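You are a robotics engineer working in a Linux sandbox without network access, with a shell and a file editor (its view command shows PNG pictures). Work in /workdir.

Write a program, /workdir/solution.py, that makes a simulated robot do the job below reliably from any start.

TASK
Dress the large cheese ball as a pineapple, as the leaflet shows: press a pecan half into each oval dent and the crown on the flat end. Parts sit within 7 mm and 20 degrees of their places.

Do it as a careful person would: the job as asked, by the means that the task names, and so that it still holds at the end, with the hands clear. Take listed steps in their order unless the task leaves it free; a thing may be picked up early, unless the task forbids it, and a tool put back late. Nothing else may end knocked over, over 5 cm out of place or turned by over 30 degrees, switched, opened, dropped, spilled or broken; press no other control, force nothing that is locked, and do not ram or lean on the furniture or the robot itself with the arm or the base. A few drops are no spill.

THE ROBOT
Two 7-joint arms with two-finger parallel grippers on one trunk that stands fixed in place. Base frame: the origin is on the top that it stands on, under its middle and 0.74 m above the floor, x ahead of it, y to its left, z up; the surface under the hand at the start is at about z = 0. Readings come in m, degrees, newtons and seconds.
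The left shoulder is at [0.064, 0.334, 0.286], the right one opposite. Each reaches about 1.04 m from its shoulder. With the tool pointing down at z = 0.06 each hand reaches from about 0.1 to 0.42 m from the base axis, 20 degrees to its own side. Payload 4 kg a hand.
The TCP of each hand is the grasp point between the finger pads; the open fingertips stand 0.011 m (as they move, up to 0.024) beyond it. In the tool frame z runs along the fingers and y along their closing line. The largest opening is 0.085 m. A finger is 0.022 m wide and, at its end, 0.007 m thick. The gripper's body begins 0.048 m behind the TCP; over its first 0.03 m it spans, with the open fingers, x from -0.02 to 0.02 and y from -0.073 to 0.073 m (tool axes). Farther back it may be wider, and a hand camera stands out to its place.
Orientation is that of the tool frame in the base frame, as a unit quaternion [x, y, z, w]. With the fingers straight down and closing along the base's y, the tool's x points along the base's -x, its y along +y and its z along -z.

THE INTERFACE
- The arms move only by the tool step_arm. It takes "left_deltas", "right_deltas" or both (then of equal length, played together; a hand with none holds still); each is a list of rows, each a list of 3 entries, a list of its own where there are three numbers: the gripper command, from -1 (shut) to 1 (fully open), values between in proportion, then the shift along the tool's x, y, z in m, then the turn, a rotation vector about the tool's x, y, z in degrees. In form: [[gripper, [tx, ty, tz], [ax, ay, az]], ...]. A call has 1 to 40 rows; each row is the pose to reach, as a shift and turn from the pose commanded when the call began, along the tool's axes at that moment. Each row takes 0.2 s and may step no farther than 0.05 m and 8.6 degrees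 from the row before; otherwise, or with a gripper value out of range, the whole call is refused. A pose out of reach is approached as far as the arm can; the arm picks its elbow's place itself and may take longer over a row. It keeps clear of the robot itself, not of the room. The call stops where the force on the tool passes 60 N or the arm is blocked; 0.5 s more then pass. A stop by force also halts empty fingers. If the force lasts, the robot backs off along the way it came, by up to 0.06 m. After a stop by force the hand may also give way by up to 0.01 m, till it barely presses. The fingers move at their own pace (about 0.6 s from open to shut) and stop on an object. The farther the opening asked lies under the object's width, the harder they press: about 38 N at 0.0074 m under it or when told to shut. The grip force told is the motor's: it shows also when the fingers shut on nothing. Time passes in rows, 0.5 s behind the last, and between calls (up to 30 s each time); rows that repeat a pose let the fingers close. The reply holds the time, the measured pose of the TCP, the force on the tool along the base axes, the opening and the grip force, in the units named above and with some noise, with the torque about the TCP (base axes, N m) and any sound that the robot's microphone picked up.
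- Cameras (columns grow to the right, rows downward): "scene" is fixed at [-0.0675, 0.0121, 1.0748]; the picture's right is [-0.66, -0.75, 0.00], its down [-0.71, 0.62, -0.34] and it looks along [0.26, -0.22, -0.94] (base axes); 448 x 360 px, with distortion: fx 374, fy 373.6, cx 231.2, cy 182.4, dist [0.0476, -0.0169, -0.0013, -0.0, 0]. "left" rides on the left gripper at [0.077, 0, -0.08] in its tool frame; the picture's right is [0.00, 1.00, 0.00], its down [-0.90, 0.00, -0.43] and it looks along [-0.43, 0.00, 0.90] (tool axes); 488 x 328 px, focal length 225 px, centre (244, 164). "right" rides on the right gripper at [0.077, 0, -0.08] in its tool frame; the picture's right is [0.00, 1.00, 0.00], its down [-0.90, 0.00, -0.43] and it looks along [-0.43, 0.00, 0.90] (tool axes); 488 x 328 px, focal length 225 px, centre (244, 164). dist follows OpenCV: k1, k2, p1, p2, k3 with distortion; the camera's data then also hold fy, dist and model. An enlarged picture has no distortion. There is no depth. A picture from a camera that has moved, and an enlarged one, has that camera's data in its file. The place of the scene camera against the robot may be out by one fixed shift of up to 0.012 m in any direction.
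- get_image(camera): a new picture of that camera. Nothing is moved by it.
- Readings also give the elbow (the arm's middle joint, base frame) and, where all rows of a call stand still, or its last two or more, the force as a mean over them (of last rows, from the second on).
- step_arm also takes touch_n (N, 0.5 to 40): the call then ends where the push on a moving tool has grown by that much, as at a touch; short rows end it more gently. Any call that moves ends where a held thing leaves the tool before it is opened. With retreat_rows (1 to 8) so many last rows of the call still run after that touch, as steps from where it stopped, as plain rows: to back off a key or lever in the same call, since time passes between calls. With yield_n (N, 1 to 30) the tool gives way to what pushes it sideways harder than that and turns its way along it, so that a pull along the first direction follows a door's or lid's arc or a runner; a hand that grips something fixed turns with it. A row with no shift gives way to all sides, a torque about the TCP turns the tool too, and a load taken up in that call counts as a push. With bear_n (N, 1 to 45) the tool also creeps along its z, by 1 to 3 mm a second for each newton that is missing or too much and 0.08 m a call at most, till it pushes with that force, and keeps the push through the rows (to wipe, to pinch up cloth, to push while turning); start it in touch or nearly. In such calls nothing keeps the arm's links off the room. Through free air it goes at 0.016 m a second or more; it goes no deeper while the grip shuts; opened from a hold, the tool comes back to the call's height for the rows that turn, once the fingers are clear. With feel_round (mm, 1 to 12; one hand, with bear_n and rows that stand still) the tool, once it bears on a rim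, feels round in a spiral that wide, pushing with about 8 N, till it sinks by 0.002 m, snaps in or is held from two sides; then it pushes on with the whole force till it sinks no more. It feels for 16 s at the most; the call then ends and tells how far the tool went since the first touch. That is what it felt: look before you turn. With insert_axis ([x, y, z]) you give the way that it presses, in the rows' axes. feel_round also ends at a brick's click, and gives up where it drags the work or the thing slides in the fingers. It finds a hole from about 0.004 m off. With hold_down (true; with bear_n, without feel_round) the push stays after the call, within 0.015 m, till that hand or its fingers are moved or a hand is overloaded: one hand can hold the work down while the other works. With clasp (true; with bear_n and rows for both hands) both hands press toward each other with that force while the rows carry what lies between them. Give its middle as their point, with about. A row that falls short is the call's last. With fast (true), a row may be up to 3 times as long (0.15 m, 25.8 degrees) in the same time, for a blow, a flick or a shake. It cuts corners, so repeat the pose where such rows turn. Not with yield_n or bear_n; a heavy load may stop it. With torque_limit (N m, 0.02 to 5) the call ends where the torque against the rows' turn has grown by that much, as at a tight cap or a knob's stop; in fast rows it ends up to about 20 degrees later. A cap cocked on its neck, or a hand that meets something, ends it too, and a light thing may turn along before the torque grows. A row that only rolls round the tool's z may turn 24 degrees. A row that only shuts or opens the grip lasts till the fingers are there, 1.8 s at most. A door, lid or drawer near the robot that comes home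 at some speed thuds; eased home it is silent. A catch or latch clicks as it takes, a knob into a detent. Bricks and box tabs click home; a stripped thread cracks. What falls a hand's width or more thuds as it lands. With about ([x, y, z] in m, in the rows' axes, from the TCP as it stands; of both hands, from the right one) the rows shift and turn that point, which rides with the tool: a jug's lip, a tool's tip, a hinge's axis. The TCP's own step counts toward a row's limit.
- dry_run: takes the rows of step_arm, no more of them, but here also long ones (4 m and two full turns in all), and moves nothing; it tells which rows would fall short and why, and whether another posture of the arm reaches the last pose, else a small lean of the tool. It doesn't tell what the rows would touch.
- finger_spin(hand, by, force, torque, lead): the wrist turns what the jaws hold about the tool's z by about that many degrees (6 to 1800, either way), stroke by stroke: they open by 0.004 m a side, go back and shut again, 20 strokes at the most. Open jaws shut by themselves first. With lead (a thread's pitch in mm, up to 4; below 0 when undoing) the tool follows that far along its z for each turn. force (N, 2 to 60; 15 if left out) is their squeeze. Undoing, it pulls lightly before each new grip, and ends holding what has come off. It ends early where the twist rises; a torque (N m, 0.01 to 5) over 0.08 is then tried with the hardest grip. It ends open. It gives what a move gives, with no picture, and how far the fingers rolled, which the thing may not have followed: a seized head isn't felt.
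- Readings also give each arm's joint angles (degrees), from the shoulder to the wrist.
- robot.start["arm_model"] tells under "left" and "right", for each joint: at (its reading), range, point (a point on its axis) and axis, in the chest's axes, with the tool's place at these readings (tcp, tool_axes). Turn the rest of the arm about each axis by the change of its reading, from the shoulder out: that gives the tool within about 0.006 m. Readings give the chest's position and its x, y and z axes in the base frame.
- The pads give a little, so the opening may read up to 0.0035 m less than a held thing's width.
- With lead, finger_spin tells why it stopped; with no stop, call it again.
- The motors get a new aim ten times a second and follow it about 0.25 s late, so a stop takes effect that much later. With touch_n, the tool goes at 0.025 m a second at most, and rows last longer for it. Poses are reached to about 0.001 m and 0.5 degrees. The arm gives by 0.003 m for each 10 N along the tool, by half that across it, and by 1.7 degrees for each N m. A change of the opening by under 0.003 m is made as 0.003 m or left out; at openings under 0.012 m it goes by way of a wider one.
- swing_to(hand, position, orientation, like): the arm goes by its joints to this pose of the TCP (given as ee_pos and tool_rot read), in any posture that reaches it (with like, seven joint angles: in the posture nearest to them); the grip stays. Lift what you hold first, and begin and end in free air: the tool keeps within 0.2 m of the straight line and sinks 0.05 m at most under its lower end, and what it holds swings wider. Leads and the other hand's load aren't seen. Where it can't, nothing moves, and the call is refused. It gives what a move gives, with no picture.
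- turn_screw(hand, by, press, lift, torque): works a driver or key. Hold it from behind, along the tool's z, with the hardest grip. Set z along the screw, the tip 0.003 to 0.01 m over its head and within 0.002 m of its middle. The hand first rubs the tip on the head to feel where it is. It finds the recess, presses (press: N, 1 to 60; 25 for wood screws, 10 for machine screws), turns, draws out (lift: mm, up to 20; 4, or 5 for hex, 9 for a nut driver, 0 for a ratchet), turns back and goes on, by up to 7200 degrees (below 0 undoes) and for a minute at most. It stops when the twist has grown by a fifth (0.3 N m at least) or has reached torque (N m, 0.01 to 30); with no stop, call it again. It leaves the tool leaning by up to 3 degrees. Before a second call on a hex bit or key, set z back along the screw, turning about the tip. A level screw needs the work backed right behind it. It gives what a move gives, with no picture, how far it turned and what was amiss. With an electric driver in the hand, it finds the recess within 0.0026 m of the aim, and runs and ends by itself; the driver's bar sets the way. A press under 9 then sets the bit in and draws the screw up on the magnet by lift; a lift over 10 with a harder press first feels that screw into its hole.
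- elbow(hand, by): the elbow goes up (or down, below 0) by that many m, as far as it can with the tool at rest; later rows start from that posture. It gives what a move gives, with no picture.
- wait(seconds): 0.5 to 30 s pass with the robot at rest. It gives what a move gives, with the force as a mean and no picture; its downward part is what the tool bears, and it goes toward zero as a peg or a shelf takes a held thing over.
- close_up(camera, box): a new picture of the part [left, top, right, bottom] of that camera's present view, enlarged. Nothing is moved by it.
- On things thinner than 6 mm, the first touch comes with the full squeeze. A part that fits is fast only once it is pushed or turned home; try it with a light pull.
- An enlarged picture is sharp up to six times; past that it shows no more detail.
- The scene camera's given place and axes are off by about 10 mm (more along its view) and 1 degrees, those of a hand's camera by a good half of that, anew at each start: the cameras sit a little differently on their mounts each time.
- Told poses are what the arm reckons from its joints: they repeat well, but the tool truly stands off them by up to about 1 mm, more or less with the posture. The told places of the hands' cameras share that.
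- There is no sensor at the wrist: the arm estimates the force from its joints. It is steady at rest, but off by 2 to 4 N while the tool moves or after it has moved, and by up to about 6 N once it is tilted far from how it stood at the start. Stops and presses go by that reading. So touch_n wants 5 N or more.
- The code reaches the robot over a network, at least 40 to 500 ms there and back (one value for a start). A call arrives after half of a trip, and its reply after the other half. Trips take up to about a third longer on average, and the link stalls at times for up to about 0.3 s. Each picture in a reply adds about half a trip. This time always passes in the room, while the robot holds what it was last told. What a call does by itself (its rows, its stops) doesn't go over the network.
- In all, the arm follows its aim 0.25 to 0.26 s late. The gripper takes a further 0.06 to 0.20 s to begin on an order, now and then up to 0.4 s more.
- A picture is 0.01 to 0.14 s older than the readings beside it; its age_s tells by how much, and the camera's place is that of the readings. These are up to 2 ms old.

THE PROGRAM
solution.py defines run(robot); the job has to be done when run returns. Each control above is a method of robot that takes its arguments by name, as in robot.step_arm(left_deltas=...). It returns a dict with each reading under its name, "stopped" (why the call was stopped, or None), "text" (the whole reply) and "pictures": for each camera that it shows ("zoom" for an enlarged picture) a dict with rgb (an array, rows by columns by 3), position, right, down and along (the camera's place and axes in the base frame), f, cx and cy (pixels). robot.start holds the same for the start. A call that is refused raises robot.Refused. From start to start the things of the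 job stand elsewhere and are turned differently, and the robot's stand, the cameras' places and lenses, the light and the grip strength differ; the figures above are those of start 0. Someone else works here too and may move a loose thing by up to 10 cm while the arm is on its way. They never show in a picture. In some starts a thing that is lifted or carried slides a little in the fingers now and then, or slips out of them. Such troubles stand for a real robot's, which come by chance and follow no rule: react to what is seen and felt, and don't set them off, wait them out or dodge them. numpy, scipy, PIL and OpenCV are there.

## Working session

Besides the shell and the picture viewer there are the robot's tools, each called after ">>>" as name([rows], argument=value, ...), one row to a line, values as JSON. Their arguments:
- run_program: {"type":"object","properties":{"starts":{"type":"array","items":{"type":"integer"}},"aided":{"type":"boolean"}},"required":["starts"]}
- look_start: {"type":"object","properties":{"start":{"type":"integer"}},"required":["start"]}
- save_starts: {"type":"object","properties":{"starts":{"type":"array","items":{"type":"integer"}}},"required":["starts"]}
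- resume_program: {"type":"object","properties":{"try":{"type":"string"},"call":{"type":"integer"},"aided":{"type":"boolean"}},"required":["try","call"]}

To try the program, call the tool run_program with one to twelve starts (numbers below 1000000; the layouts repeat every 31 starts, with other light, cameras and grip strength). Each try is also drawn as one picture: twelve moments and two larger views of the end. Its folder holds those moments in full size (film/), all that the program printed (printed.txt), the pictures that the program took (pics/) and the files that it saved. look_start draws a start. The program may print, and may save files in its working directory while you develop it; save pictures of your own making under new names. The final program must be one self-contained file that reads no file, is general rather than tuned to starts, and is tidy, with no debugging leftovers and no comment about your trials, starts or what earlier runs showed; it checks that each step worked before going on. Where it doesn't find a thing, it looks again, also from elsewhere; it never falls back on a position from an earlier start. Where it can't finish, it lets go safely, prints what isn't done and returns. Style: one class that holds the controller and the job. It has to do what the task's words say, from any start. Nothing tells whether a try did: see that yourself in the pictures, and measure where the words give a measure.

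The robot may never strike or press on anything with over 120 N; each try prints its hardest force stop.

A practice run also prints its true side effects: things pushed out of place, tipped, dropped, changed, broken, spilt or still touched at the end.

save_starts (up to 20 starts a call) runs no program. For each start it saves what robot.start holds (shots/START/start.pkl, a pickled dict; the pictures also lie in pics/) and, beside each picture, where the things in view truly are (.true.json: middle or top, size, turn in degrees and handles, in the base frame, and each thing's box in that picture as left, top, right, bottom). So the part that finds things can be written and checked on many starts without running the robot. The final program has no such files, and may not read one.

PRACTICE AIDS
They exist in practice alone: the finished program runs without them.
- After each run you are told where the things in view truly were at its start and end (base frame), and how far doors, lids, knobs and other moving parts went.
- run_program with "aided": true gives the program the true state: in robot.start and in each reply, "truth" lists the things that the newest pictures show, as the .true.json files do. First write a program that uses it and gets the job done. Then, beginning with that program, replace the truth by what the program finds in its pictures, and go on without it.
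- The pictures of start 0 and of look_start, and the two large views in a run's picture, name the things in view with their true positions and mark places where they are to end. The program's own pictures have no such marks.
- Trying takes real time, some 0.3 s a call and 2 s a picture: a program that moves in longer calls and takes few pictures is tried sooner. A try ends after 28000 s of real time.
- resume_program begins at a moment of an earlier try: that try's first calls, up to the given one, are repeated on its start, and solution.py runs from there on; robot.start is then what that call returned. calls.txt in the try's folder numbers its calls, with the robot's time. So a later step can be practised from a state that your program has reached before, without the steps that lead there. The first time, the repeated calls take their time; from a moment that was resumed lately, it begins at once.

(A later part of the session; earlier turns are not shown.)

```bash
cd /workdir; cat src/20_views.py src/25_scene.py src/28_table.py
```

```text
    # ------------------------------------------------------------------ pictures

    def as_view(self, camera, picture):
        """A picture with its camera's data, its tints against the table's wood, and what each pixel shows."""
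        log = np.log(cv2.GaussianBlur(picture["rgb"].astype(np.float32), (0, 0), 0.8) + 4)
        red, blue, light = log[..., 0] - log[..., 1], log[..., 2] - log[..., 1], log[..., 1]
        if camera not in self.wood:
            wooden = (red - blue > 0.42) & (red > 0.12) & (light > 3.3)
            self.wood[camera] = np.median(red[wooden]), np.median(blue[wooden])
        red, blue = red - self.wood[camera][0], blue - self.wood[camera][1]
        rules = {GREEN: (red < -0.34) & (blue < 0.17) | (red + 0.25 * blue < -0.21) & (blue < 0),
                 BLUE: (red < -0.33) & (blue > 0.25),
                 NUT: red > np.interp(blue, (-0.2, 0, 0.2), (0.19, 0.13, -0.03)), ELSE: light < 3.2,
                 WHITE: (red < -0.11) & (blue > 0.19), CHEESE: (red < -0.085) & (red > -0.26),
                 WOOD: (red > -0.085) & (np.abs(blue) < 0.2)}
        kinds = np.select(list(rules.values()), list(rules), ELSE).astype(np.uint8)
        axes = Rotation.from_matrix(np.c_[picture["right"], picture["down"], picture["along"]]).as_matrix()
        return {"camera": camera, "position": np.array(picture["position"]), "axes": axes,
                "focal": np.array([picture["f"], picture.get("fy") or picture["f"]]),
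                "centre": np.array([picture["cx"], picture["cy"]]) - 0.5, "lens": np.array(picture.get("dist", ())),
                "red": red, "blue": blue, "light": light, "kinds": kinds}

    def eye(self, view, error=None):
        """The pose of a view's camera, corrected for the error of its mount."""
        error = self.mount_error[view["camera"]] if error is None else error
        return view["position"] + view["axes"] @ error[:3], view["axes"] @ Rotation.from_rotvec(error[3:]).as_matrix()

    def project(self, view, points, error=None):
        position, axes = self.eye(view, error)
        local = (points - position) @ axes
        flat = np.clip(local[..., :2] / np.maximum(local[..., 2:], 1e-4), -2, 2)
        if view["lens"].any():
            squared = np.minimum((flat ** 2).sum(-1, keepdims=True), 2.0)
            flat = flat * (1 + squared * (view["lens"][0] + squared * view["lens"][1]))
        return flat * view["focal"] + view["centre"]

    def rays(self, view, pixels):
        flat = ideal = (np.asarray(pixels, float) - view["centre"]) / view["focal"]
        for _ in range(4 if view["lens"].any() else 0):
            squared = (ideal ** 2).sum(-1, keepdims=True)
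            ideal = flat / (1 + squared * (view["lens"][0] + squared * view["lens"][1]))
        return self.unit(np.concatenate([ideal, np.ones_like(ideal[..., :1])], -1) @ self.eye(view)[1].T)

    def on_level(self, view, pixels, height):
        """Where the rays through the pixels meet the level plane at this height."""
        position, rays = self.eye(view)[0], self.rays(view, pixels)
        return position + rays * (height - position[2]) / np.minimum(rays[..., 2:], -1e-3)

    def sample(self, view, image, points):
        """The image's values at the points' pixels; zero outside the picture."""
        pixels = np.rint(self.project(view, points)).astype(int)
        u, v = pixels[..., 0], pixels[..., 1]
        inside = (u >= 0) & (v >= 0) & (u < image.shape[1]) & (v < image.shape[0])
        values = image[np.where(inside, v, 0), np.where(inside, u, 0)]
        values[~inside] = 0
        return values

    def photo(self, camera, point=None, radius=None):
        """A whole picture, or an enlarged one of what lies within radius of the point."""
        if point is None:
            return self.as_view(camera, self.robot.get_image(camera=camera)["pictures"][camera])
        first, (position, axes) = self.robot.start["pictures"][camera], self.pose(camera)
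        frame = {"camera": camera, "position": position + axes @ CAMERA_AT, "axes": axes @ CAMERA_AXES,
                 "focal": first["f"], "centre": np.array([first["cx"], first["cy"]]), "lens": np.zeros(0)}
        size = np.array(first["rgb"].shape[1::-1], float)
        depth = max((point - frame["position"]) @ frame["axes"][:, 2], 0.05)
        half = size / size[1] * np.clip(first["f"] * radius / depth, size[1] / 12, size[1] / 2.2)
        middle = np.clip(self.project(frame, point), half, size - half)
        reply = self.robot.close_up(camera=camera, box=np.r_[middle - half, middle + half].tolist())
        return self.as_view(camera, reply["pictures"]["zoom"])

    def sight_gap(self, eye, points):
        """How closely the lines of sight from the eye to the points pass fixtures, ball and crown."""
        line = points[..., None, :] + np.linspace(0.04, 1, 25)[:, None] * (eye - points)[..., None, :]
        crown = self.to_crown(line) + np.where(self.to_crown(points) < -0.01, 1, 0.008)[..., None]
        return np.min([self.to_fixtures(line), self.to_ball(line, -0.004), crown,
                       *(self.to_column(hand, line) for hand in HANDS)], 0).min(-1)

    def in_sight(self, view, points, margin=0.0):
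        """Which of the points a hand's present view shows from near enough, with nothing before them."""
        eye, other = self.eye(view)[0], OTHER[view["camera"]]
        centres, radii = self.body(other, self.joints(other), self.opening[other])
        passing = np.linalg.norm(np.cross(self.unit(points - eye)[:, None], centres[0] - eye), axis=-1)
        kinds = self.sample(view, view["kinds"], points)
        fingers = np.isin(kinds, (WHITE, CHEESE)) & (self.project(view, points)[:, 1] > view["centre"][1])
        return ((kinds > ELSE) & ~fingers & (np.linalg.norm(points - eye, axis=1) < 0.55)
                & (passing > radii).all(1) & (self.sight_gap(eye, points) > margin))

    def look_at(self, point, distance, hands, earlier=(), apart=35, turned=0, normal=UP, lean=40):
        """Aim a hand's camera at the point, from up to lean degrees off the normal; gives the hand, or None.

        The line of sight lies apart degrees from those of the earlier tool axes, and the tool is turned from them.
        """
        base = self.upright(normal)
        aimed = DOWN @ self.turn("y", AIM_OFF_FINGERS)
        sight = self.turn("y", -AIM_OFF_FINGERS)[:, 2]
        options = []
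        for tilt in np.linspace(0, lean, 3):
            for leaning in base @ np.array(self.leanings(tilt, 12)):
                eye = point + distance * leaning[:, 2]
                if self.sight_gap(eye, point) < 0.002:
                    continue
                for roll in range(0, 360, 30):
                    axes = leaning @ self.turn("z", roll) @ aimed
                    if all(self.angle(axes @ sight, other @ sight) >= apart
                           and self.twist(axes, other) >= turned for other in earlier):
                        for hand in hands:
                            effort = self.twist(axes, self.aim[hand][1]) + 60 * (hand != self.active)
                            options.append((effort + (0.5 if earlier else 2) * tilt, hand,
                                            (eye - axes @ CAMERA_AT, axes), 0.02 * tilt * (not earlier)))
        plans = []
        for _, hand, pose, penalty in sorted(options, key=lambda option: option[0]):
            plan = self.plan(hand, [pose])
            if plan and plan["gap"] > 0.015:
                plans.append(dict(plan, cost=plan["cost"] + penalty + 1.5 * (hand != self.active)))
            if len(plans) == 12:
                break
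        for plan in sorted(plans, key=lambda plan: plan["cost"])[:3]:
            try:
                self.go(plan)
                return plan["hand"]
            except Setback as setback:
                print(setback)
        return None

    # ------------------------------------------------------------------ the leaflet and the platter

    @staticmethod
    def oval(radii, count, power=2.0):
        """Points round an oval in the xy plane."""
        turn = np.linspace(0, 2 * np.pi, count, endpoint=False)
        circle = np.c_[np.cos(turn), np.sin(turn)]
        return np.c_[np.sign(circle) * np.abs(circle) ** (2 / power) * radii, np.zeros(count)]

    def leaflet_pattern(self):
        """Points in the leaflet's frame, each with what it should show."""
        sheet = np.array([[0, 1, 0], [np.sin(LEAFLET_LEAN), 0, np.cos(LEAFLET_LEAN)], [0, 0, 0]])
        pattern = []
        for across, up, *radii, slant in LEAFLET_DRAWINGS:
            for share, shift, count, kind in ((0.3, 0.17, 4, CHEESE), (0.88, 0, 10, BLUE), (1.18, 0, 10, WHITE)):
                ring = self.oval(share * np.array(radii), count) + [shift * radii[0], 0, 0]
                pattern += [(point, kind) for point in (ring @ self.turn("z", slant).T + [across, up, 0]) @ sheet]
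        for across in np.linspace(-1, 1, 9) * (LEAFLET_WIDTH / 2 - 0.005):
            pattern += [(np.array([across, up, 0]) @ sheet, WHITE) for up in (0.005, 0.115)]
            pattern += [(np.array([-0.008, across, 0]), WOOD)]
        pattern += [(np.array([0, side * (LEAFLET_WIDTH / 2 + 0.008), 0]), WOOD) for side in (1, -1)]
        return pattern

    def platter_outline(self, margin, count):
        return self.oval(PLATTER_RADII + margin, count, 2.4) + [0.002, 0, 0.013]

    def platter_pattern(self):
        """Points in the platter's frame, each with what it should show."""
        pattern = [(point, WOOD if margin > 0 else BLUE) for margin in (-0.008, -0.003, 0.003, 0.009)
                   for point in self.platter_outline(margin, 26)]
        pattern += [(np.array([x, y, 0.008]), BLUE) for x in (0.09, 0.12) for y in (-0.04, 0, 0.04)]
        for index, dent in enumerate(DENTS):
            height, kind = (0.005, NUT) if index in self.filled else (0, CHEESE)
            points = [[-0.009, 0, height], [0.009, 0, height]] @ self.turn("yx", dent[3:]).T
            pattern += [(point + np.array(dent[:3]) / 1000, kind) for point in points]
        return pattern

    def search(self, score, around, spread, count):
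        """The row of numbers within spread of around that scores best, by a narrowing random search."""
        rows = around + spread * self.random.uniform(-1, 1, (count, len(spread)))
        jitter = np.multiply(spread, 2 / count ** (1 / len(spread)))
        for keep in np.geomspace(count / 120 + 20, 15, 9).astype(int):
            scores = np.concatenate([score(part) for part in np.array_split(rows, len(rows) // 3000 + 1)])
            best, jitter = rows[np.argsort(-scores)[:keep]], 0.68 * jitter
            rows = np.r_[best, np.repeat(best, 12, 0) + jitter * self.random.normal(size=(12 * keep, len(spread)))]
        return best[0]

    @staticmethod
    def set_out(points, places):
        """The points, once for each place: a row of x, y, z and degrees about the vertical."""
        turns = Rotation.from_rotvec(np.radians(places[:, 3:]) * UP).as_matrix()
        return points @ turns.transpose(0, 2, 1) + places[:, None, :3]

    def match(self, views, pattern, around, spread, count):
        """The pose on the table, within spread of (x, y, degrees), at which the pattern fits the views best.

        Also gives the share of the pattern's points in view that fit. White tells little: so are wall and robot.
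        """
        points, wanted = np.array([p for p, _ in pattern]), np.array([kind for _, kind in pattern])
        worth = np.where(np.eye(8), [0, 0, 0.7, 0.3, 1.5, 1.5, 1.5, 1], [0, 0, -0.7, -0.15, -0.5, -0.5, -0.3, -0.3])

        def seen(places):
            world = self.set_out(points, np.insert(places, 2, 0, 1))
            return np.array([self.sample(view, view["kinds"], world) for view in views])

        best = self.search(lambda places: worth[wanted, seen(places)].sum((0, 2)), around, spread, count)
        kinds = seen(best[None])
        share = (kinds == wanted).sum() / max((kinds > ELSE).sum(), len(points) / 2)
        return (best * [1, 1, 0], self.turn("z", best[2])), share

    def place_of(self, pose):
        return np.array([pose[0][0], pose[0][1], self.heading(pose[1][:, 0])])

    def find_leaflet(self, views):
        """The leaflet and the wall behind it are all that can be in the arms' way high up."""
        for _ in range(4):
            self.leaflet, share = self.match(views, self.leaflet_pattern(), [0.45, 0, 0], [0.45, 0.65, 110], 100000)
            if share > 0.6:
                return
            views = [self.photo(camera) for camera in self.mount_error]
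        print("The leaflet is not seen clearly.")

    def find_platter(self, views):
        self.platter = self.match(views, self.platter_pattern(), [0.35, 0, 0], [0.35, 0.55, 180], 80000)[0]

    def platter_stands(self, view):
        """Whether a whole view shows the platter's outline where it is thought to be."""
        inner, outer, foot = (self.sample(view, view["kinds"], (self.platter_outline(margin, 90) * [1, 1, height])
                                          @ self.platter[1].T + self.platter[0])
                              for margin, height in ((-0.006, 1), (0.006, 1), (0.006, 0)))
        amiss = (inner == WOOD) | (outer == BLUE) & (foot == BLUE)
        return amiss.sum() < 5 and ((inner == BLUE) & ((outer == WOOD) | (foot == WOOD))).sum() > 8

    def match_platter(self, view, reach):
        """Move the platter to where this view shows it, up to reach away; tells whether it was seen."""
        if self.calibrated and self.platter_stands(view):
            return True
        pose, share = self.match([view], self.platter_pattern(), self.place_of(self.platter),
                                 [reach, reach, min(180, 700 * reach)], int(2e5 * reach))
        if share > 0.55:
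            self.platter = pose
        return share > 0.55

    def trace_rims(self, view):
        """Find the thin dark rims of the empty dents, and the outlines of seated pecans, in an enlarged view.

        Gives points on the rims in the platter's frame, their pixels and the rims' normals in the picture.
        """
        eye, rims = self.eye(view)[0], []
        for index, dent in enumerate(DENTS):
            middle, axes = self.on_ball(dent)
            if self.unit(eye - middle) @ axes[:, 2] > 0.5:
                rim = self.oval(PECAN[0], 24) + 0.0045 * UP if index in self.filled else self.oval(DENT_RADII, 24)
                rims.append(rim @ self.turn("yx", dent[3:]).T + np.array(dent[:3]) / 1000)
        if not rims:
            return np.empty((0, 3)), np.empty((0, 2)), np.empty((0, 2))
        rims = np.array(rims)
        per_mm = self.scale(view, self.on_ball(BALL_TOP)[0])
        shade = view["light"] + view["blue"]
        dark = cv2.GaussianBlur(shade, (0, 0), 1.5 * per_mm) - cv2.GaussianBlur(shade, (0, 0), 0.3 * per_mm)
        cheese = cv2.morphologyEx((view["kinds"] == CHEESE).astype(np.uint8), cv2.MORPH_CLOSE, self.disc(2 * per_mm))
        dark[cv2.erode(cheese, self.disc(1.8 * per_mm)) == 0] = 0
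        if self.filled:
            nuts = cv2.GaussianBlur(self.nut_mask(view, per_mm).astype(np.float32), (0, 0), 0.6 * per_mm)
            dark += 0.24 * nuts * (1 - nuts)
        wide = cv2.GaussianBlur(np.clip(dark, 0, 0.06), (0, 0), 0.8 * per_mm)
        few = rims[:, ::2].reshape(-1, 3)
        place = self.search(lambda places: self.sample(view, wide, self.set_out(few, places)).sum(1),
                            np.insert(self.place_of(self.platter), 2, 0),
                            [0.009, 0.009, 0.001 if self.calibrated else 0.012, 5], 4000)
        pixels = self.project(view, self.set_out(rims.reshape(-1, 3), place[None])[0]).reshape(len(rims), -1, 2)
        normals = self.unit(np.roll(pixels, -1, 1) - np.roll(pixels, 1, 1))[..., ::-1] * [1, -1]
        steps = np.linspace(-1.6, 1.6, 41) * per_mm
        across = pixels[..., None, :] + normals[..., None, :] * steps[:, None]
        depth = map_coordinates(dark, [across[..., 1], across[..., 0]], order=1)
        found = (depth.max(-1) > 0.015) & (np.abs(depth.argmax(-1) - 20) < 19)
        found &= (found.mean(1) > 0.45)[:, None]
        return rims[found], (pixels + normals * steps[depth.argmax(-1)][..., None])[found], normals[found]

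    def fit_rims(self, traced, hands=()):
        """Fit the platter's pose, and the mounts of these hands' cameras, to pairs of a view and its traced rims.

        Each view may also be a little out of place, as the arm is. Gives the median misfit in pixels.
        """
        count = 3 + 6 * len(hands)
        first = np.r_[self.place_of(self.platter), np.zeros(count - 3 + 3 * len(traced))]
        leeway = np.r_[0.05, 0.05, 10, np.tile([0.004] * 3 + [0.006] * 3, len(hands)), [0.0007] * 3 * len(traced)]

        def mounts(x):
            return self.mount_error | dict(zip(hands, x[3:count].reshape(-1, 6)))

        def misfit(x):
            place, errors, parts = np.insert(x[:3], 2, 0)[None], mounts(x), []
            for (view, (points, pixels, normals)), shift in zip(traced, x[count:].reshape(-1, 3)):
                shown = self.project(view, self.set_out(points, place)[0] + shift, errors[view["camera"]])
                parts.append(((shown - pixels) * normals).sum(1))
            return np.concatenate(parts)

        x = least_squares(lambda x: np.r_[misfit(x) / 1.5, (x - first) / leeway], first, x_scale=leeway,
                          loss="soft_l1", f_scale=1.5).x
        self.platter, self.mount_error = (np.r_[x[:2], 0], self.turn("z", x[2])), mounts(x)
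        return np.median(np.abs(misfit(x)))

    def study_ball(self, hand, count):
        """Enlarged views of the ball from well different sides, each with its traced rims; and the whole views."""
        traced, whole, earlier, turned = [], [], [], 0 if self.calibrated else 70
        for _ in range(count + 3):
            if len(traced) == count or not self.look_at(self.on_ball(BALL_TOP)[0], 0.2, [hand], earlier, 35, turned):
                break
            earlier.append(self.aim[hand][1])
            whole.append(self.photo(hand))
            if self.match_platter(whole[-1], 0.02 if traced else 0.12):
                self.take_note(whole[-1])
                view = self.photo(hand, self.on_ball(BALL_TOP)[0], 0.075)
                rims = self.trace_rims(view)
                if len(rims[0]) >= 40:
                    traced.append((view, rims))
        return traced, whole

    def calibrate(self):
        """The dents show at once where the platter stands and how each hand's camera sits on its mount."""
        self.calibrated = False
        traced, whole = (right + left for right, left in zip(self.study_ball("right", 4), self.study_ball("left", 4)))
        hands = [hand for hand in HANDS if sum(view["camera"] == hand for view, _ in traced) >= 2]
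        if not hands:
            self.find_platter([self.photo(camera) for camera in self.mount_error])
            raise Setback("the ball's dents are not seen")
        traced = [pair for pair in traced if pair[0]["camera"] in hands]
        self.fit_rims(traced, hands)
        self.hands, self.calibrated = hands, True
        misfit = self.fit_rims([(view, self.trace_rims(view)) for view, _ in traced], hands)
        if misfit > 1.5 or np.abs(list(self.mount_error.values())).max() > 0.045:
            self.mount_error, self.calibrated = {camera: np.zeros(6) for camera in self.mount_error}, False
            raise Setback("the views of the ball's dents do not agree")
        leaflet, share = self.match(whole, self.leaflet_pattern(), self.place_of(self.leaflet), [0.03, 0.03, 4], 4000)
        if share > 0.7:
            self.leaflet = leaflet

    def locate_platter(self):
        """Measure the platter's pose anew, but keep the old one where the two agree."""
        before, traced = self.platter, []
        for hand in sorted(self.hands, key=lambda hand: hand != self.active):
            if len(traced) < 2 and (hand == self.active or not self.held):
                traced += self.study_ball(hand, 3)[0]
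        if len(traced) < 2 or self.fit_rims(traced) > 2.5:
            return
        ends = np.array([[-0.11, 0, 0], [0.06, 0, 0]])
        shift = ends @ (self.platter[1] - before[1]).T + self.platter[0] - before[0]
        if np.linalg.norm(shift, axis=1).max() < 0.0025:
            self.platter = before

    # ------------------------------------------------------------------ keeping track of the table

    def on_table(self, points, margin=0.0):
        plan = ((points - self.leaflet[0]) @ self.leaflet[1])[..., :2]
        return ((plan > TABLE[0] + margin) & (plan < TABLE[1] - margin)).all(-1)

    def spot(self, view, mask, height, least, most):
        """Where the mask's patches of this size (in square mm) lie, about this high over the table or the ball."""
        (eye, axes), mask = self.eye(view), mask.astype(np.uint8)
        count, labels = cv2.connectedComponents(mask)
        inwards = cv2.GaussianBlur(cv2.distanceTransform(mask, cv2.DIST_L2, 5), (0, 0), 1)
        found = []
        for label in np.flatnonzero(np.bincount(labels.ravel(), mask.ravel(), count) >= 12):
            patch = labels == label
            thickness = inwards[patch].max()
            middle = np.argwhere(patch & (inwards > 0.75 * thickness)).mean(0)[::-1]
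            line = np.linspace(eye, self.on_level(view, middle, height), 200)
            point = line[np.argmax(np.r_[self.to_ball(line[:-1], 0.006) < 0, True])]
            per_mm = self.scale(view, point)
            area = patch.sum() / per_mm ** 2 * (self.unit(point - eye) @ axes[:, 2])
            if (least < area < most and thickness > 3 * per_mm and self.on_table(point, -0.08)
                    and self.to_leaflet(line).min() > 0 and self.to_leaflet(point) > height / 3):
                found.append(point)
        return found

    def crown_shows(self, view):
        """The share of green where the middle of the crown's tuft should show."""
        core = self.crown[0] + self.oval(0.012, 12) @ view["axes"].T
        return (self.sample(view, view["kinds"], core) == GREEN).mean()

    def note_crown(self, view):
        for point in self.spot(view, view["kinds"] == GREEN, 0.045, 900, 6000):
            if self.crown is None or self.to_crown(point) > 0:
                self.crown = np.r_[point[:2], 0.06], np.eye(3)

    def take_note(self, view):
        """Bring the map up to date from a hand's whole view; if the hand is empty, also the crown and the pecans."""
        kinds = self.sample(view, view["kinds"], GRID)
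        seen = self.on_table(GRID, -0.08) & (kinds == WOOD if self.held else kinds > ELSE)
        seen[seen] = self.in_sight(view, GRID[seen])
        kinds[(kinds == CHEESE) & (self.to_platter_rim(GRID) > 0)] = WOOD  # wood with a sheen on it
        self.ground[seen] = kinds[seen]
        self.bare = CELL * distance_transform_edt(self.ground == WOOD)
        if self.held:
            return
        if self.crown and not self.crown_shows(view) and self.in_sight(view, self.crown[0][None])[0]:
            self.crown = None
        self.note_crown(view)
        eye, loose = self.eye(view)[0], (view["kinds"] == NUT).astype(np.uint8)
        skin = np.r_[self.oval(np.add(PECAN[0], 0.004), 12) - 0.0045 * UP, self.oval(PECAN[0], 12) + 0.0045 * UP]
        for place, axes in map(self.pecan_place, self.filled):
            outline = cv2.convexHull(np.rint(self.project(view, place + skin @ axes.T)).astype(np.int32))
            cv2.fillConvexPoly(loose, outline, 0)
        found = [point for point in self.spot(view, loose, 0.008, 130, 2000) if np.linalg.norm(point - eye) < 0.6]
        self.pecans = found + [old for old in self.pecans if not self.in_sight(view, old[None], 0.009)[0]
                               and all(np.linalg.norm(old - new) > 0.025 for new in found)]

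    def forget_pecan(self, place):
        self.pecans = [pecan for pecan in self.pecans if np.linalg.norm(pecan - place) > 0.014]

    def map_ground(self, point, radius, kind):
        self.ground[np.linalg.norm((GRID - point)[..., :2], axis=-1) < radius] = kind
        self.bare = CELL * distance_transform_edt(self.ground == WOOD)

    def look_further(self, distance=0.36):
        """Look at the most likely part of the table that is not yet seen; tells whether there was one."""
        unseen = (self.ground == UNSEEN) & self.on_table(GRID, -0.02) & (self.to_ball(GRID + 0.012 * UP) > 0.01)
        unseen &= np.min([self.to_fixtures(GRID), *(self.to_column(hand, GRID) for hand in HANDS)], 0) > 0.01
        unseen &= np.linalg.norm(GRID - self.platter[0], axis=-1) < 0.75
        if not unseen.any() or not self.has_time():
            return False
        middle = self.platter[0] if self.dropped is None else self.dropped
        likely = unseen * np.exp(-np.linalg.norm(GRID - middle, axis=-1) / 0.2)
        point = GRID[np.unravel_index((gaussian_filter(likely, 6) * unseen).argmax(), unseen.shape)]
        hand = self.look_at(point, distance, self.hands)
        if hand:
            self.take_note(self.photo(hand))
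        self.ground[(self.ground == UNSEEN) & (np.linalg.norm(GRID - point, axis=-1) < 0.07)] = ELSE
        return True

    def tries_at(self, point):
        return sum(np.linalg.norm(point - place) < 0.018 for place in self.tried)

    def bare_spots(self, room):
        """Places well inside the table with this much bare wood all round, the nearest to the platter first."""
        spots = GRID[::4, ::4][self.bare[::4, ::4] >= room]
        open_room = np.min([self.to_fixtures(spots), *(self.to_column(hand, spots) for hand in HANDS)], 0)
        spots = spots[self.on_table(spots, 0.14) & (open_room > room + 0.03)]
        return sorted(spots, key=lambda spot: np.linalg.norm(spot - self.platter[0]) + 0.2 * self.tries_at(spot))
```

```bash
cd /workdir; cat dev_log.py dev5.py mk.sh; cat dev_base.py | head -80; cat tl2.py
```

```text
def tp(t):
    return t and (t['centre'],t['yaw'],t['tilt'])
class D(Dev):
    def say(s,*a): print('[%d c%d p%d]'%(s.state['t'],s.robot.calls,s.robot.n),*a,flush=True)
    def fit_rims(s,traced,hands=()):
        m=super().fit_rims(traced,hands); s.say('fit',[len(r[0]) for v,r in traced],round(m,2),s.place_of(s.platter),*[(h,(s.mount_error[h][:3]*1e3).round(1),np.degrees(s.mount_error[h][3:]).round(2)) for h in hands], tp(s.near(s.platter[0],'large cheese ball'))); return m
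    def inspect(s,solid,near):
        s.say('inspect','pecan' if solid is PECAN else 'crown',near.round(3),'hints',len(s.pecans))
        t=super().inspect(solid,near); p,R=t['pose']
        s.say('   ->',p.round(4),'yaw %.0f tilt %.0f'%(s.heading(R[:,0 if solid is PECAN else 2]),s.angle(R[:,2],UP)),'flat',t['flat'],'mis %.2f'%t['misfit'],[int(x['grooved']) for x in t['sightings']],'true',tp(s.near(p,'pecan half' if solid is PECAN else 'pineapple crown')))
        return t
    def look_further(s,d=.36):
        r=super().look_further(d); s.say('look_further',r,len(s.pecans)); return r
    def take(s,plan,thing,for_ball=False):
        g=plan['grip']; R=plan['poses'][-1][1]
        s.say('take',plan['hand'],'cost %.1f gap %.4f w %.4f tilt %.0f'%(g['cost'],g['gap'],g['width'],s.angle(-R[:,2],UP)),'clear %.3f'%plan['gap'],g.get('slant',''))
        super().take(plan,thing,for_ball); s.log(plan['hand'],'    lifted')
    def put_down(s,*a):
        s.say('put_down'); super().put_down(*a); s.say('   at',s.aim[s.active][0])
    rec=None
    def glide(s,hand,*p,**k):
        super().glide(hand,*p,**k)
        if s.rec is not None: s.rec.append((s.pose(hand)[0],np.array(s.state[hand+'_contact_force'])))
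    def press(s,hand,pose,normal,heights,force,lag=.006):
        s.rec=[]; r=None
        try: r=super().press(hand,pose,normal,heights,force,lag); return r
        finally:
            rec,s.rec=s.rec,None; F=np.array([f@normal for p,f in rec]); F0=np.median(F[:3]) if rec else 0
            s.say('   press',hand,r and round(1e3*r,1),'lean %.0f'%s.angle(-pose[1][:,2],normal),'F0 %.1f'%F0,' '.join('%.1f:%.1f'%(1e3*(p-pose[0])@normal,f-F0) for (p,_),f in list(zip(rec,F))[-7:]))
    def pecan_between_fingers(s,hand,index):
        r=super().pecan_between_fingers(hand,index); s.btw.append((r[:2]*1e3).round(1)); return r
    def lay_in(s,hand,index,tool,force):
        s.btw=[]; r=None
        try: r=super().lay_in(hand,index,tool,force); return r
        finally: s.say('   lay_in',index,r,*s.btw,'w',s.state[hand+'_grip_width'])
    def look_over(s): s.say('=== look_over'); r=super().look_over(); s.say('   filled',len(s.filled),r); return r
    def fit_solid(s,solid,sightings,first,floor=None,flat=False):
        r=super().fit_solid(solid,sightings,first,floor,flat); s.lastfit=r,sightings; return r
    def pecan_in(s,hand,index):
        s.lastfit=None; r=super().pecan_in(hand,index); c,R=s.backed(s.on_ball(DENTS[index]),-.0045); msg=''
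        if s.lastfit:
            (p,A),m=s.lastfit[0]; msg='err %s yaw %.0f mis %.2f gr %.3f'%(((p-c)@R*1e3).round(1),s.heading(R.T@A[:,0]),m,s.lastfit[1][0]['grooved'])
        t=s.near(c); b=s.near(c,'large cheese ball')
        if t and b:
            keep=s.platter; s.platter=(np.r_[b['centre'][:2],0],s.turn('z',b['yaw'])); c2,R2=s.backed(s.on_ball(DENTS[index]),-.0045); s.platter=keep
            msg+=' TRUE err %s yaw %.0f tilt %.0f'%(((t['centre']-c2)@R2*1e3).round(0),(t['yaw']-s.heading(R2[:,0])+90)%180-90,t['tilt']-s.angle(R2[:,2],UP))
        s.say('   in',index,bool(r),msg); return r
    def match_platter(s,view,reach):
        b=s.place_of(s.platter); r=super().match_platter(view,reach); d=s.place_of(s.platter)-b
        s.say('   match',r,(d*[1e3,1e3,1]).round(1)); return r
    def fill_dent(s,i): s.say('=== dent',i); super().fill_dent(i)
    def park(s,h,w=None): s.say('park',h); super().park(h,w)
    def crown_error(s):
        r=super().crown_error(); c=s.near(s.platter[0],'pineapple crown'); b=s.near(s.platter[0],'large cheese ball'); m=''
        if c and b:
            keep=s.platter; s.platter=(np.r_[b['centre'][:2],0],s.turn('z',b['yaw'])); seat=s.on_ball(SEAT); s.platter=keep
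            m=((c['centre']-seat[0])@seat[1]*1e3).round(0),c['tilt']
        s.say('   crown error %.1f'%(1e3*r),'TRUE',m); return r
    def drag_pecan(s,p): s.say('DRAG'); super().drag_pecan(p)
    def shift_crown(s,c,w): s.say('SHIFT crown'); super().shift_crown(c,w)
    def locate_platter(s): s.say('locate_platter'); super().locate_platter()
    def firm_up(s,i): s.say('=== firm',i); super().firm_up(i)
    def put_on_crown(s,i): s.say('=== crown',i); super().put_on_crown(i)
    def route(s,h,g):
        t=time.process_time(); r=super().route(h,g); t=time.process_time()-t
        if r is None or t>3: s.say('   route',h,r and len(r),'%.1fs'%t,np.degrees(s.joints(h)).round(),np.degrees(g).round())
        return r
    def attempt(s,step,*a):
        def f(*a):
            try: return step(*a)
            except ValueError: traceback.print_exc(file=sys.stdout); raise
        return super().attempt(f,*a)
    def final(s):
        T={}
        for cam in ('scene',):
            s.robot.get_image(camera=cam)
        tr=s.robot.truth
        if not tr: return ''
        b=s.near(s.platter[0],'large cheese ball')
        if not b: return 'ball hidden'
        s.platter=(np.r_[b['centre'][:2],0],s.turn('z',b['yaw'])); out=[]
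        for i in range(14):
            c,R=s.pecan_place(i); t=s.near(c)
            out.append('%.0f/%.0f'%(1e3*np.linalg.norm(t['centre']-c),abs((t['yaw']-s.heading(R[:,0])+90)%180-90)) if t else '-')
        c=s.near(s.platter[0],'pineapple crown'); seat=s.on_ball(SEAT)
        return ' '.join(out)+' crown '+(str((((c['centre']-seat[0])@seat[1]*1e3).round(0),c['tilt'])) if c else '-')
    def recover(s): s.log(s.active,'recover'); super().recover()
def run(robot):
    so=sys.stdout; sys.stdout=open('log.txt','w'); t0=time.time(); d=D(robot); d.deadline=2200
    global TIME_FOR_CROWN, TIME_FOR_REPAIRS, TIME_FOR_JOB
    TIME_FOR_CROWN=600; TIME_FOR_REPAIRS=500; TIME_FOR_JOB=2600
    ht=d.has_time; d.has_time=lambda: ht() and d.state['t']<2900
    try: d.dress()
    except Exception: traceback.print_exc(file=sys.stdout); traceback.print_exc(file=so)
    d.say('end real',time.time()-t0,'cpu',time.process_time()); f=d.final(); d.say('FINAL',f); sys.stdout.close(); sys.stdout=so
    print('filled',len(d.filled),'crowned',d.crowned,'t',d.state['t'],f)
#!/bin/bash
cd /workdir; cat src/[0-8]*.py > sol_core.py; cat sol_core.py dev_base.py dev_log.py $1 > solution.py; python3 -c "import ast;ast.parse(open('solution.py').read())"

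import pickle, sys, time, traceback
np.set_printoptions(suppress=True,precision=4,linewidth=160)
class Spy:
    def __init__(s,r): s.r=r; s.start=r.start; s.Refused=r.Refused; s.n=0; s.truth=r.start.get('truth'); s.pic=None; s.calls=0
    def __getattr__(s,k):
        def f(**a):
            o=getattr(s.r,k)(**a); s.calls+=1
            if o.get('pictures'):
                s.truth=o.get('truth'); s.pic=list(o['pictures'].values())[0]; s.n+=1
            if 'sound' in o['text'].lower() or 'thud' in o['text'].lower(): print('   SOUND',[l for l in o['text'].split('\n') if 'sound' in l.lower() or 'thud' in l.lower()])
            return o
        return f
class Dev(PineappleDresser):
    keep=True
    def __init__(s,robot): super().__init__(Spy(robot))
    def photo(s,camera,point=None,radius=None):
        v=super().photo(camera,point,radius); v['n']=s.robot.n; v['truth']=s.robot.truth
        if s.keep:
            p=dict(s.robot.pic); p['rgb']=cv2.imencode('.png',p['rgb'])[1]
            pickle.dump(dict(pic=p,camera=camera,point=point,radius=radius,truth=s.robot.truth,mount=dict(s.mount_error),platter=s.platter,leaflet=s.leaflet,filled=set(s.filled),wood=dict(s.wood),state={k:v for k,v in s.state.items() if k not in('pictures','truth','text','arm_model')},call=s.robot.calls),open('v%03d.pkl'%s.robot.n,'wb'))
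        return v
    def swing(s,h,pose,q):
        q0=s.joints(h)
        try: super().swing(h,pose,q)
        finally:
            dq=np.degrees(s.joints(h)-q)
            if np.abs(dq).max()>15: print('  SWING DEVIATES call',s.robot.calls,h,'from',np.degrees(q0).round(1),'like',np.degrees(q).round(1),'got',np.degrees(s.joints(h)).round(1),pose[0])
    def log(s,h,tag=''):
        o=s.state; p,R=s.pose(h)
        print(tag,'dev',((s.aim[h][0]-p)@R*1e3).round(1),'F',(np.array(o[h+'_contact_force'])@R).round(1),'w',o[h+'_grip_width'],'gf',o[h+'_grip_force'],o['stopped'] or '')
    def near(s,p,name='pecan half'):
        T=[t for t in s.robot.truth or [] if t['name']==name]
        if not T: return None
        return min(T,key=lambda t:np.linalg.norm(np.array(t['centre'])-p))
import glob,re,sys
for f in sorted(x for r in sys.argv[1:] for x in glob.glob('runs/%s*/log.txt'%r)):
    out=[]; last=None; mode=None; cur=None
    for l in open(f):
        m=re.match(r'\[(\d+) .*=== (\w+) ?(\d*)',l)
        if m:
            t,k,i=m.groups(); cur=i
            if k=='dent':
                if mode!='dent': out.append('@%s'%t)
                if last!=('dent',i): out.append('d'+i)
                else: out[-1]+='.'
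            elif k!=mode: out.append('@%s %s'%(t,k.upper()))
            mode=k; last=(k,i)
        if 'lay_in' in l and ' True' not in l: out[-1]+='x'
        if 'DRAG' in l: out[-1]+='D'
        if 'SHIFT' in l: out[-1]+='S'
        if 'thud' in l: out[-1]+='T'
        if 'Traceback' in l: out.append('TRACEBACK')
        if l.startswith('Setback'):
            w=l[9:].strip()
            out[-1]+='(-%s)'%cur if 'left its place' in w else '(%s)'%'_'.join(w.replace('the ','').split()[:4])[:22]
    s=' '.join(out); s=re.sub(r'(?<= )d\d+ (?=d)','',s)
    print(f.split('/')[1][9:],s)
```

```bash
cd /workdir; python3 tl2.py 067; grep -n -E "in 7 |=== (firm|dent) 7|=== crown|=== look" runs/067_start38/log.txt | cut -c1-170
```

```text
31 @61 d1. d2.. d3. d5(it_slipped_out_of).(it_slipped_out_of).. d9x d10. d11.x d12. d13. @1531 FIRM @1948 CROWNS @2089 FIRM @2496 CROWN @2530 LOOK_OVER
32 @54 d3x(no_pecan_shows_between).(fingers_met_something.).. d11..... d12x d13 @1235 FIRM(-2)(-7) @1570 d7. @1756 CROWN @1849 FIRM @2207 CROWN @2247 LOOK_OVER
33 @66 d0. d2.. d4. d6. d11. d12.(it_slipped_out_of). d13x(it_slipped_out_of). @1566 FIRM(-6)(-12) @1955 d6(its_shape_is_not). d12...(it_slipped_out_of) @2213 CROWN(it_is_not_where) @2310 FIRM
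34 @55 d0x(right_hand_did_not). d1. d4. d7......(fingers_closed_on_noth)..x d8. d9x d10. d11.x d12. d13xx @1611 FIRM @1966 CROWN @2069 FIRM @2423 CROWN @2467 LOOK_OVER
35 @92 d3. d4. d9(it_slipped_out_of)... d12.x d13.x @1567 FIRM @1921 CROWN @2036 FIRM(-13) @2403 d13.. @2572 CROWN @2600 FIRM
36 @47 d3. d4. d9x d11.x d12. d13. @1122 FIRM(-10) @1432 d10.. @1576 CROWN @1643 FIRM @1957 CROWN @1977 LOOK_OVER
37 @56 d9. d11..... d13.x @1232 FIRM(-6)(-7) @1598 d7. @1779 CROWN(right_hand_did_not)S @1994 FIRM @2365 CROWN @2402 LOOK_OVER
38 @52 d0. d1. d9.xxx(pecan_does_not_stick.).x d12. d13.. @1376 FIRM(-4)(-7) @1748 d4. d7. @1977 CROWN @2073 FIRM @2457 CROWN @2495 LOOK_OVER @2507 FIRM(-7) @2535 d7. @2632 CROWN @2663 FIRM(-7)
39 @57 d5.. d8x d11.x d12xx d13. @1367 FIRM @1754 CROWN(it_slipped_out_of)S @1957 FIRM @2344 CROWN @2374 LOOK_OVER @2386 FIRM @2413 CROWN @2436 LOOK_OVER @2449 FIRM @2477 CROWN @2500 LOOK_OVER @2512 FIRM @2540 CROWN @2563 LOOK_OVER @2575 FIRM
40 @68 d2. d5. d8... d9. d11. d12. d13. @1716 FIRM @2186 CROWN @2287 FIRM
41 @75 d1.(it_slipped_out_of). d4. d5. d7(it_slipped_out_of). d10T(it_slipped_out_of). d12. d13.x @1678 FIRM @2103 CROWN @2225 FIRM
42 @59 d0(fingers_closed_on_noth). d4. d8.. d9x(pecan_is_not_home).. d11x d12.. d13.. @1528 FIRM(-7)(-9) @1881 d7. d9.x @2105 CROWN @2183 FIRM @2558 CROWN @2587 LOOK_OVER
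93:[592 c377 p85] === dent 7
100:[642 c409 p92]    lay_in 7 True [ 2.2 -0.4] [ 2.3 -0.5] w 0.0208
101:[646 c413 p93]    in 7 True err [ 1.3 -0.3  0. ] yaw -1 mis 0.17 gr 1.000 TRUE err [-0. -1.  1.] yaw -0 tilt -1
103:[668 c428 p94]    in 7 True err [ 1.2 -0.3  0. ] yaw -1 mis 0.17 gr 1.000 TRUE err [-0. -1.  1.] yaw -0 tilt -1
247:[1553 c1001 p209] === firm 7
248:[1557 c1004 p211]    in 7 False  TRUE err [22. 27. -5.] yaw -1 tilt -6
299:[1855 c1192 p248] === dent 7
307:[1902 c1214 p252] === dent 7
314:[1952 c1245 p259]    lay_in 7 True [ 0.8 -0.2] [ 0.8 -0.4] w 0.0208
315:[1957 c1249 p260]    in 7 True err [-0.6 -0.3  0. ] yaw -0 mis 0.16 gr 1.000 TRUE err [-0.  0.  0.] yaw -0 tilt -1
317:[1977 c1263 p261]    in 7 True err [-0.4 -0.3  0. ] yaw -0 mis 0.16 gr 1.000 TRUE err [-0.  0.  0.] yaw -0 tilt -1
318:[1977 c1263 p261] === crown 0
327:[2042 c1300 p266] === crown 1
365:[2242 c1434 p297] === firm 7
367:[2254 c1440 p299]    in 7 True err [-0.6 -0.8 -0. ] yaw -1 mis 0.17 gr 1.000 TRUE err [-1.  0.  0.] yaw -0 tilt -1
369:[2274 c1453 p300]    in 7 True err [-0.4 -0.8 -0. ] yaw -1 mis 0.16 gr 1.000 TRUE err [-1.  0.  0.] yaw -0 tilt -1
396:[2457 c1568 p318] === crown 0
407:[2495 c1588 p328] === look_over
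418:[2507 c1605 p342]    in 7 False err [ 3.1 -8.1  0. ] yaw 1 mis 0.16 gr 1.000 TRUE err [ 2. -7. -0.] yaw -0 tilt -1
422:[2507 c1608 p345] === firm 7
424:[2523 c1614 p347]    in 7 False err [ 2.6 -7.9  0. ] yaw -1 mis 0.19 gr 1.000 TRUE err [ 2. -7. -0.] yaw -0 tilt -1
433:[2535 c1624 p353] === dent 7
440:[2570 c1643 p357] === dent 7
446:[2608 c1670 p364]    lay_in 7 True [ 0.8 -0.8] [ 0.8 -0.6] w 0.0204
447:[2612 c1674 p365]    in 7 True err [-0.1 -0.9  0. ] yaw -1 mis 0.16 gr 1.000 TRUE err [-1.  0.  0.] yaw -0 tilt -1
449:[2632 c1688 p366]    in 7 True err [-0.2 -0.9 -0. ] yaw -1 mis 0.15 gr 1.000 TRUE err [-1.  0.  0.] yaw -0 tilt -1
450:[2632 c1688 p366] === crown 0
488:[2833 c1824 p397] === firm 7
489:[2836 c1827 p399]    in 7 False err [ 3.2 -9.3  0. ] yaw -1 mis 0.18 gr 1.000 TRUE err [ 2. -8. -0.] yaw -0 tilt -1
```

```bash
cd /workdir; awk '/=== firm 4/{c++} c==1' runs/067_start35/log.txt | head -24 | cut -c1-200; grep -n "^" runs/067_start35/calls.txt | sed -n '1500,1540p' | cut -c1-150
```

```text
[1662 c977 p196] === firm 4
[1667 c980 p198]    in 4 True err [-1.6 -0.9  0. ] yaw -1 mis 0.18 gr 1.000 TRUE err [-2.  1.  0.] yaw -0 tilt -1
[1684 c991 p198]    press left -0.0 lean 0 F0 0.9 1.7:0.3 0.4:-1.0 0.4:-1.0 0.0:2.0 0.0:2.3 -0.0:4.2 -0.0:6.7
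[1689 c995 p199]    in 4 True err [-1.5 -0.9  0. ] yaw -1 mis 0.18 gr 1.000 TRUE err [-2.  1.  0.] yaw -0 tilt -1
[1689 c995 p199] === firm 5
[1692 c998 p201]    in 5 True err [-0.5 -2.2  0. ] yaw 0 mis 0.17 gr 1.000 TRUE err [-1. -1.  0.] yaw 0 tilt -1
[1706 c1007 p201]    press left 1.0 lean 0 F0 1.6 4.2:0.9 2.0:-1.2 2.0:-1.0 1.1:0.3 1.0:3.1 0.9:2.9 1.0:5.7
[1711 c1011 p202]    in 5 True err [-0.6 -2.   0. ] yaw 0 mis 0.18 gr 1.000 TRUE err [-1. -1.  0.] yaw 0 tilt -1
[1711 c1011 p202] === firm 6
[1714 c1014 p204]    in 6 True err [-0.4 -1.1  0. ] yaw -1 mis 0.16 gr 1.000 TRUE err [-0.  0.  0.] yaw 0 tilt -1
[1731 c1025 p204]    press left -0.3 lean 0 F0 1.3 1.2:-2.2 1.4:-2.0 0.4:-0.6 -0.2:1.5 -0.2:1.6 -0.2:3.8 -0.3:4.5
[1736 c1029 p205]    in 6 True err [ 0.1 -1.2  0. ] yaw -0 mis 0.16 gr 1.000 TRUE err [-0.  0.  0.] yaw 0 tilt -1
[1736 c1029 p205] === firm 7
[1738 c1032 p207]    in 7 True err [ 0.5 -1.5  0. ] yaw 0 mis 0.17 gr 1.000 TRUE err [-1.  0.  0.] yaw 1 tilt -1
[1753 c1041 p207]    press left 0.7 lean 0 F0 1.1 3.3:0.0 2.2:-0.1 0.9:1.1 1.0:1.3 0.7:2.6 0.7:3.7 0.7:5.4
[1757 c1045 p208]    in 7 True err [ 0.5 -1.6  0. ] yaw 0 mis 0.17 gr 1.000 TRUE err [-1.  0.  0.] yaw 1 tilt -1
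[1757 c1045 p208] === firm 8
[1765 c1049 p210]    in 8 True err [-0.8 -0.1  0. ] yaw 1 mis 0.19 gr 1.000 TRUE err [-1.  0.  0.] yaw 1 tilt -1
[1780 c1059 p210]    press left 0.1 lean 0 F0 1.0 2.5:0.5 1.2:0.8 1.1:0.7 0.2:-0.3 0.1:2.1 0.1:3.6 0.1:5.2
[1785 c1063 p211]    in 8 True err [-0.8 -0.1  0. ] yaw 0 mis 0.17 gr 1.000 TRUE err [-1.  0.  0.] yaw 1 tilt -1
[1785 c1063 p211] === firm 9
[1792 c1067 p213]    in 9 True err [-0. -1.  0.] yaw 0 mis 0.17 gr 1.000 TRUE err [-1.  0.  1.] yaw 0 tilt -1
[1806 c1076 p213]    press left 1.1 lean 0 F0 2.6 3.4:0.0 2.2:0.6 2.2:0.5 1.2:-0.5 1.2:2.4 1.1:2.6 1.1:4.9
[1811 c1080 p214]    in 9 True err [-0.1 -0.8  0. ] yaw 0 mis 0.17 gr 1.000 TRUE err [-1.  0.  1.] yaw 0 tilt -1
1500:1500 2504.2 s swing_to
1501:1501 2504.4 s get_image
1502:1502 2504.7 s close_up
1503:1503 2507.8 s swing_to
1504:1504 2508.0 s close_up
1505:1505 2510.2 s step_arm
1506:1506 2513.4 s swing_to
1507:1507 2517.3 s swing_to
1508:1508 2518.9 s swing_to
1509:1509 2521.4 s swing_to
1510:1510 2525.2 s swing_to
1511:1511 2525.4 s close_up
1512:1512 2527.0 s step_arm
1513:1513 2528.6 s step_arm
1514:1514 2530.5 s step_arm
1515:1515 2531.9 s step_arm
1516:1516 2535.1 s swing_to
1517:1517 2536.7 s swing_to
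1518:1518 2536.8 s get_image
1519:1519 2538.0 s step_arm
1520:1520 2539.4 s step_arm
1521:1521 2540.9 s step_arm
1522:1522 2542.3 s step_arm
1523:1523 2543.7 s step_arm
1524:1524 2545.2 s step_arm
1525:1525 2546.6 s step_arm
1526:1526 2548.1 s step_arm
1527:1527 2549.5 s step_arm
1528:1528 2549.7 s close_up
1529:1529 2552.2 s step_arm
1530:1530 2552.3 s close_up
1531:1531 2553.7 s step_arm
1532:1532 2554.7 s step_arm
1533:1533 2556.0 s step_arm
1534:1534 2556.2 s close_up
1535:1535 2557.9 s step_arm
1536:1536 2559.6 s step_arm
1537:1537 2561.0 s step_arm
1538:1538 2562.5 s step_arm
1539:1539 2563.9 s step_arm
1540:1540 2565.4 s step_arm
```

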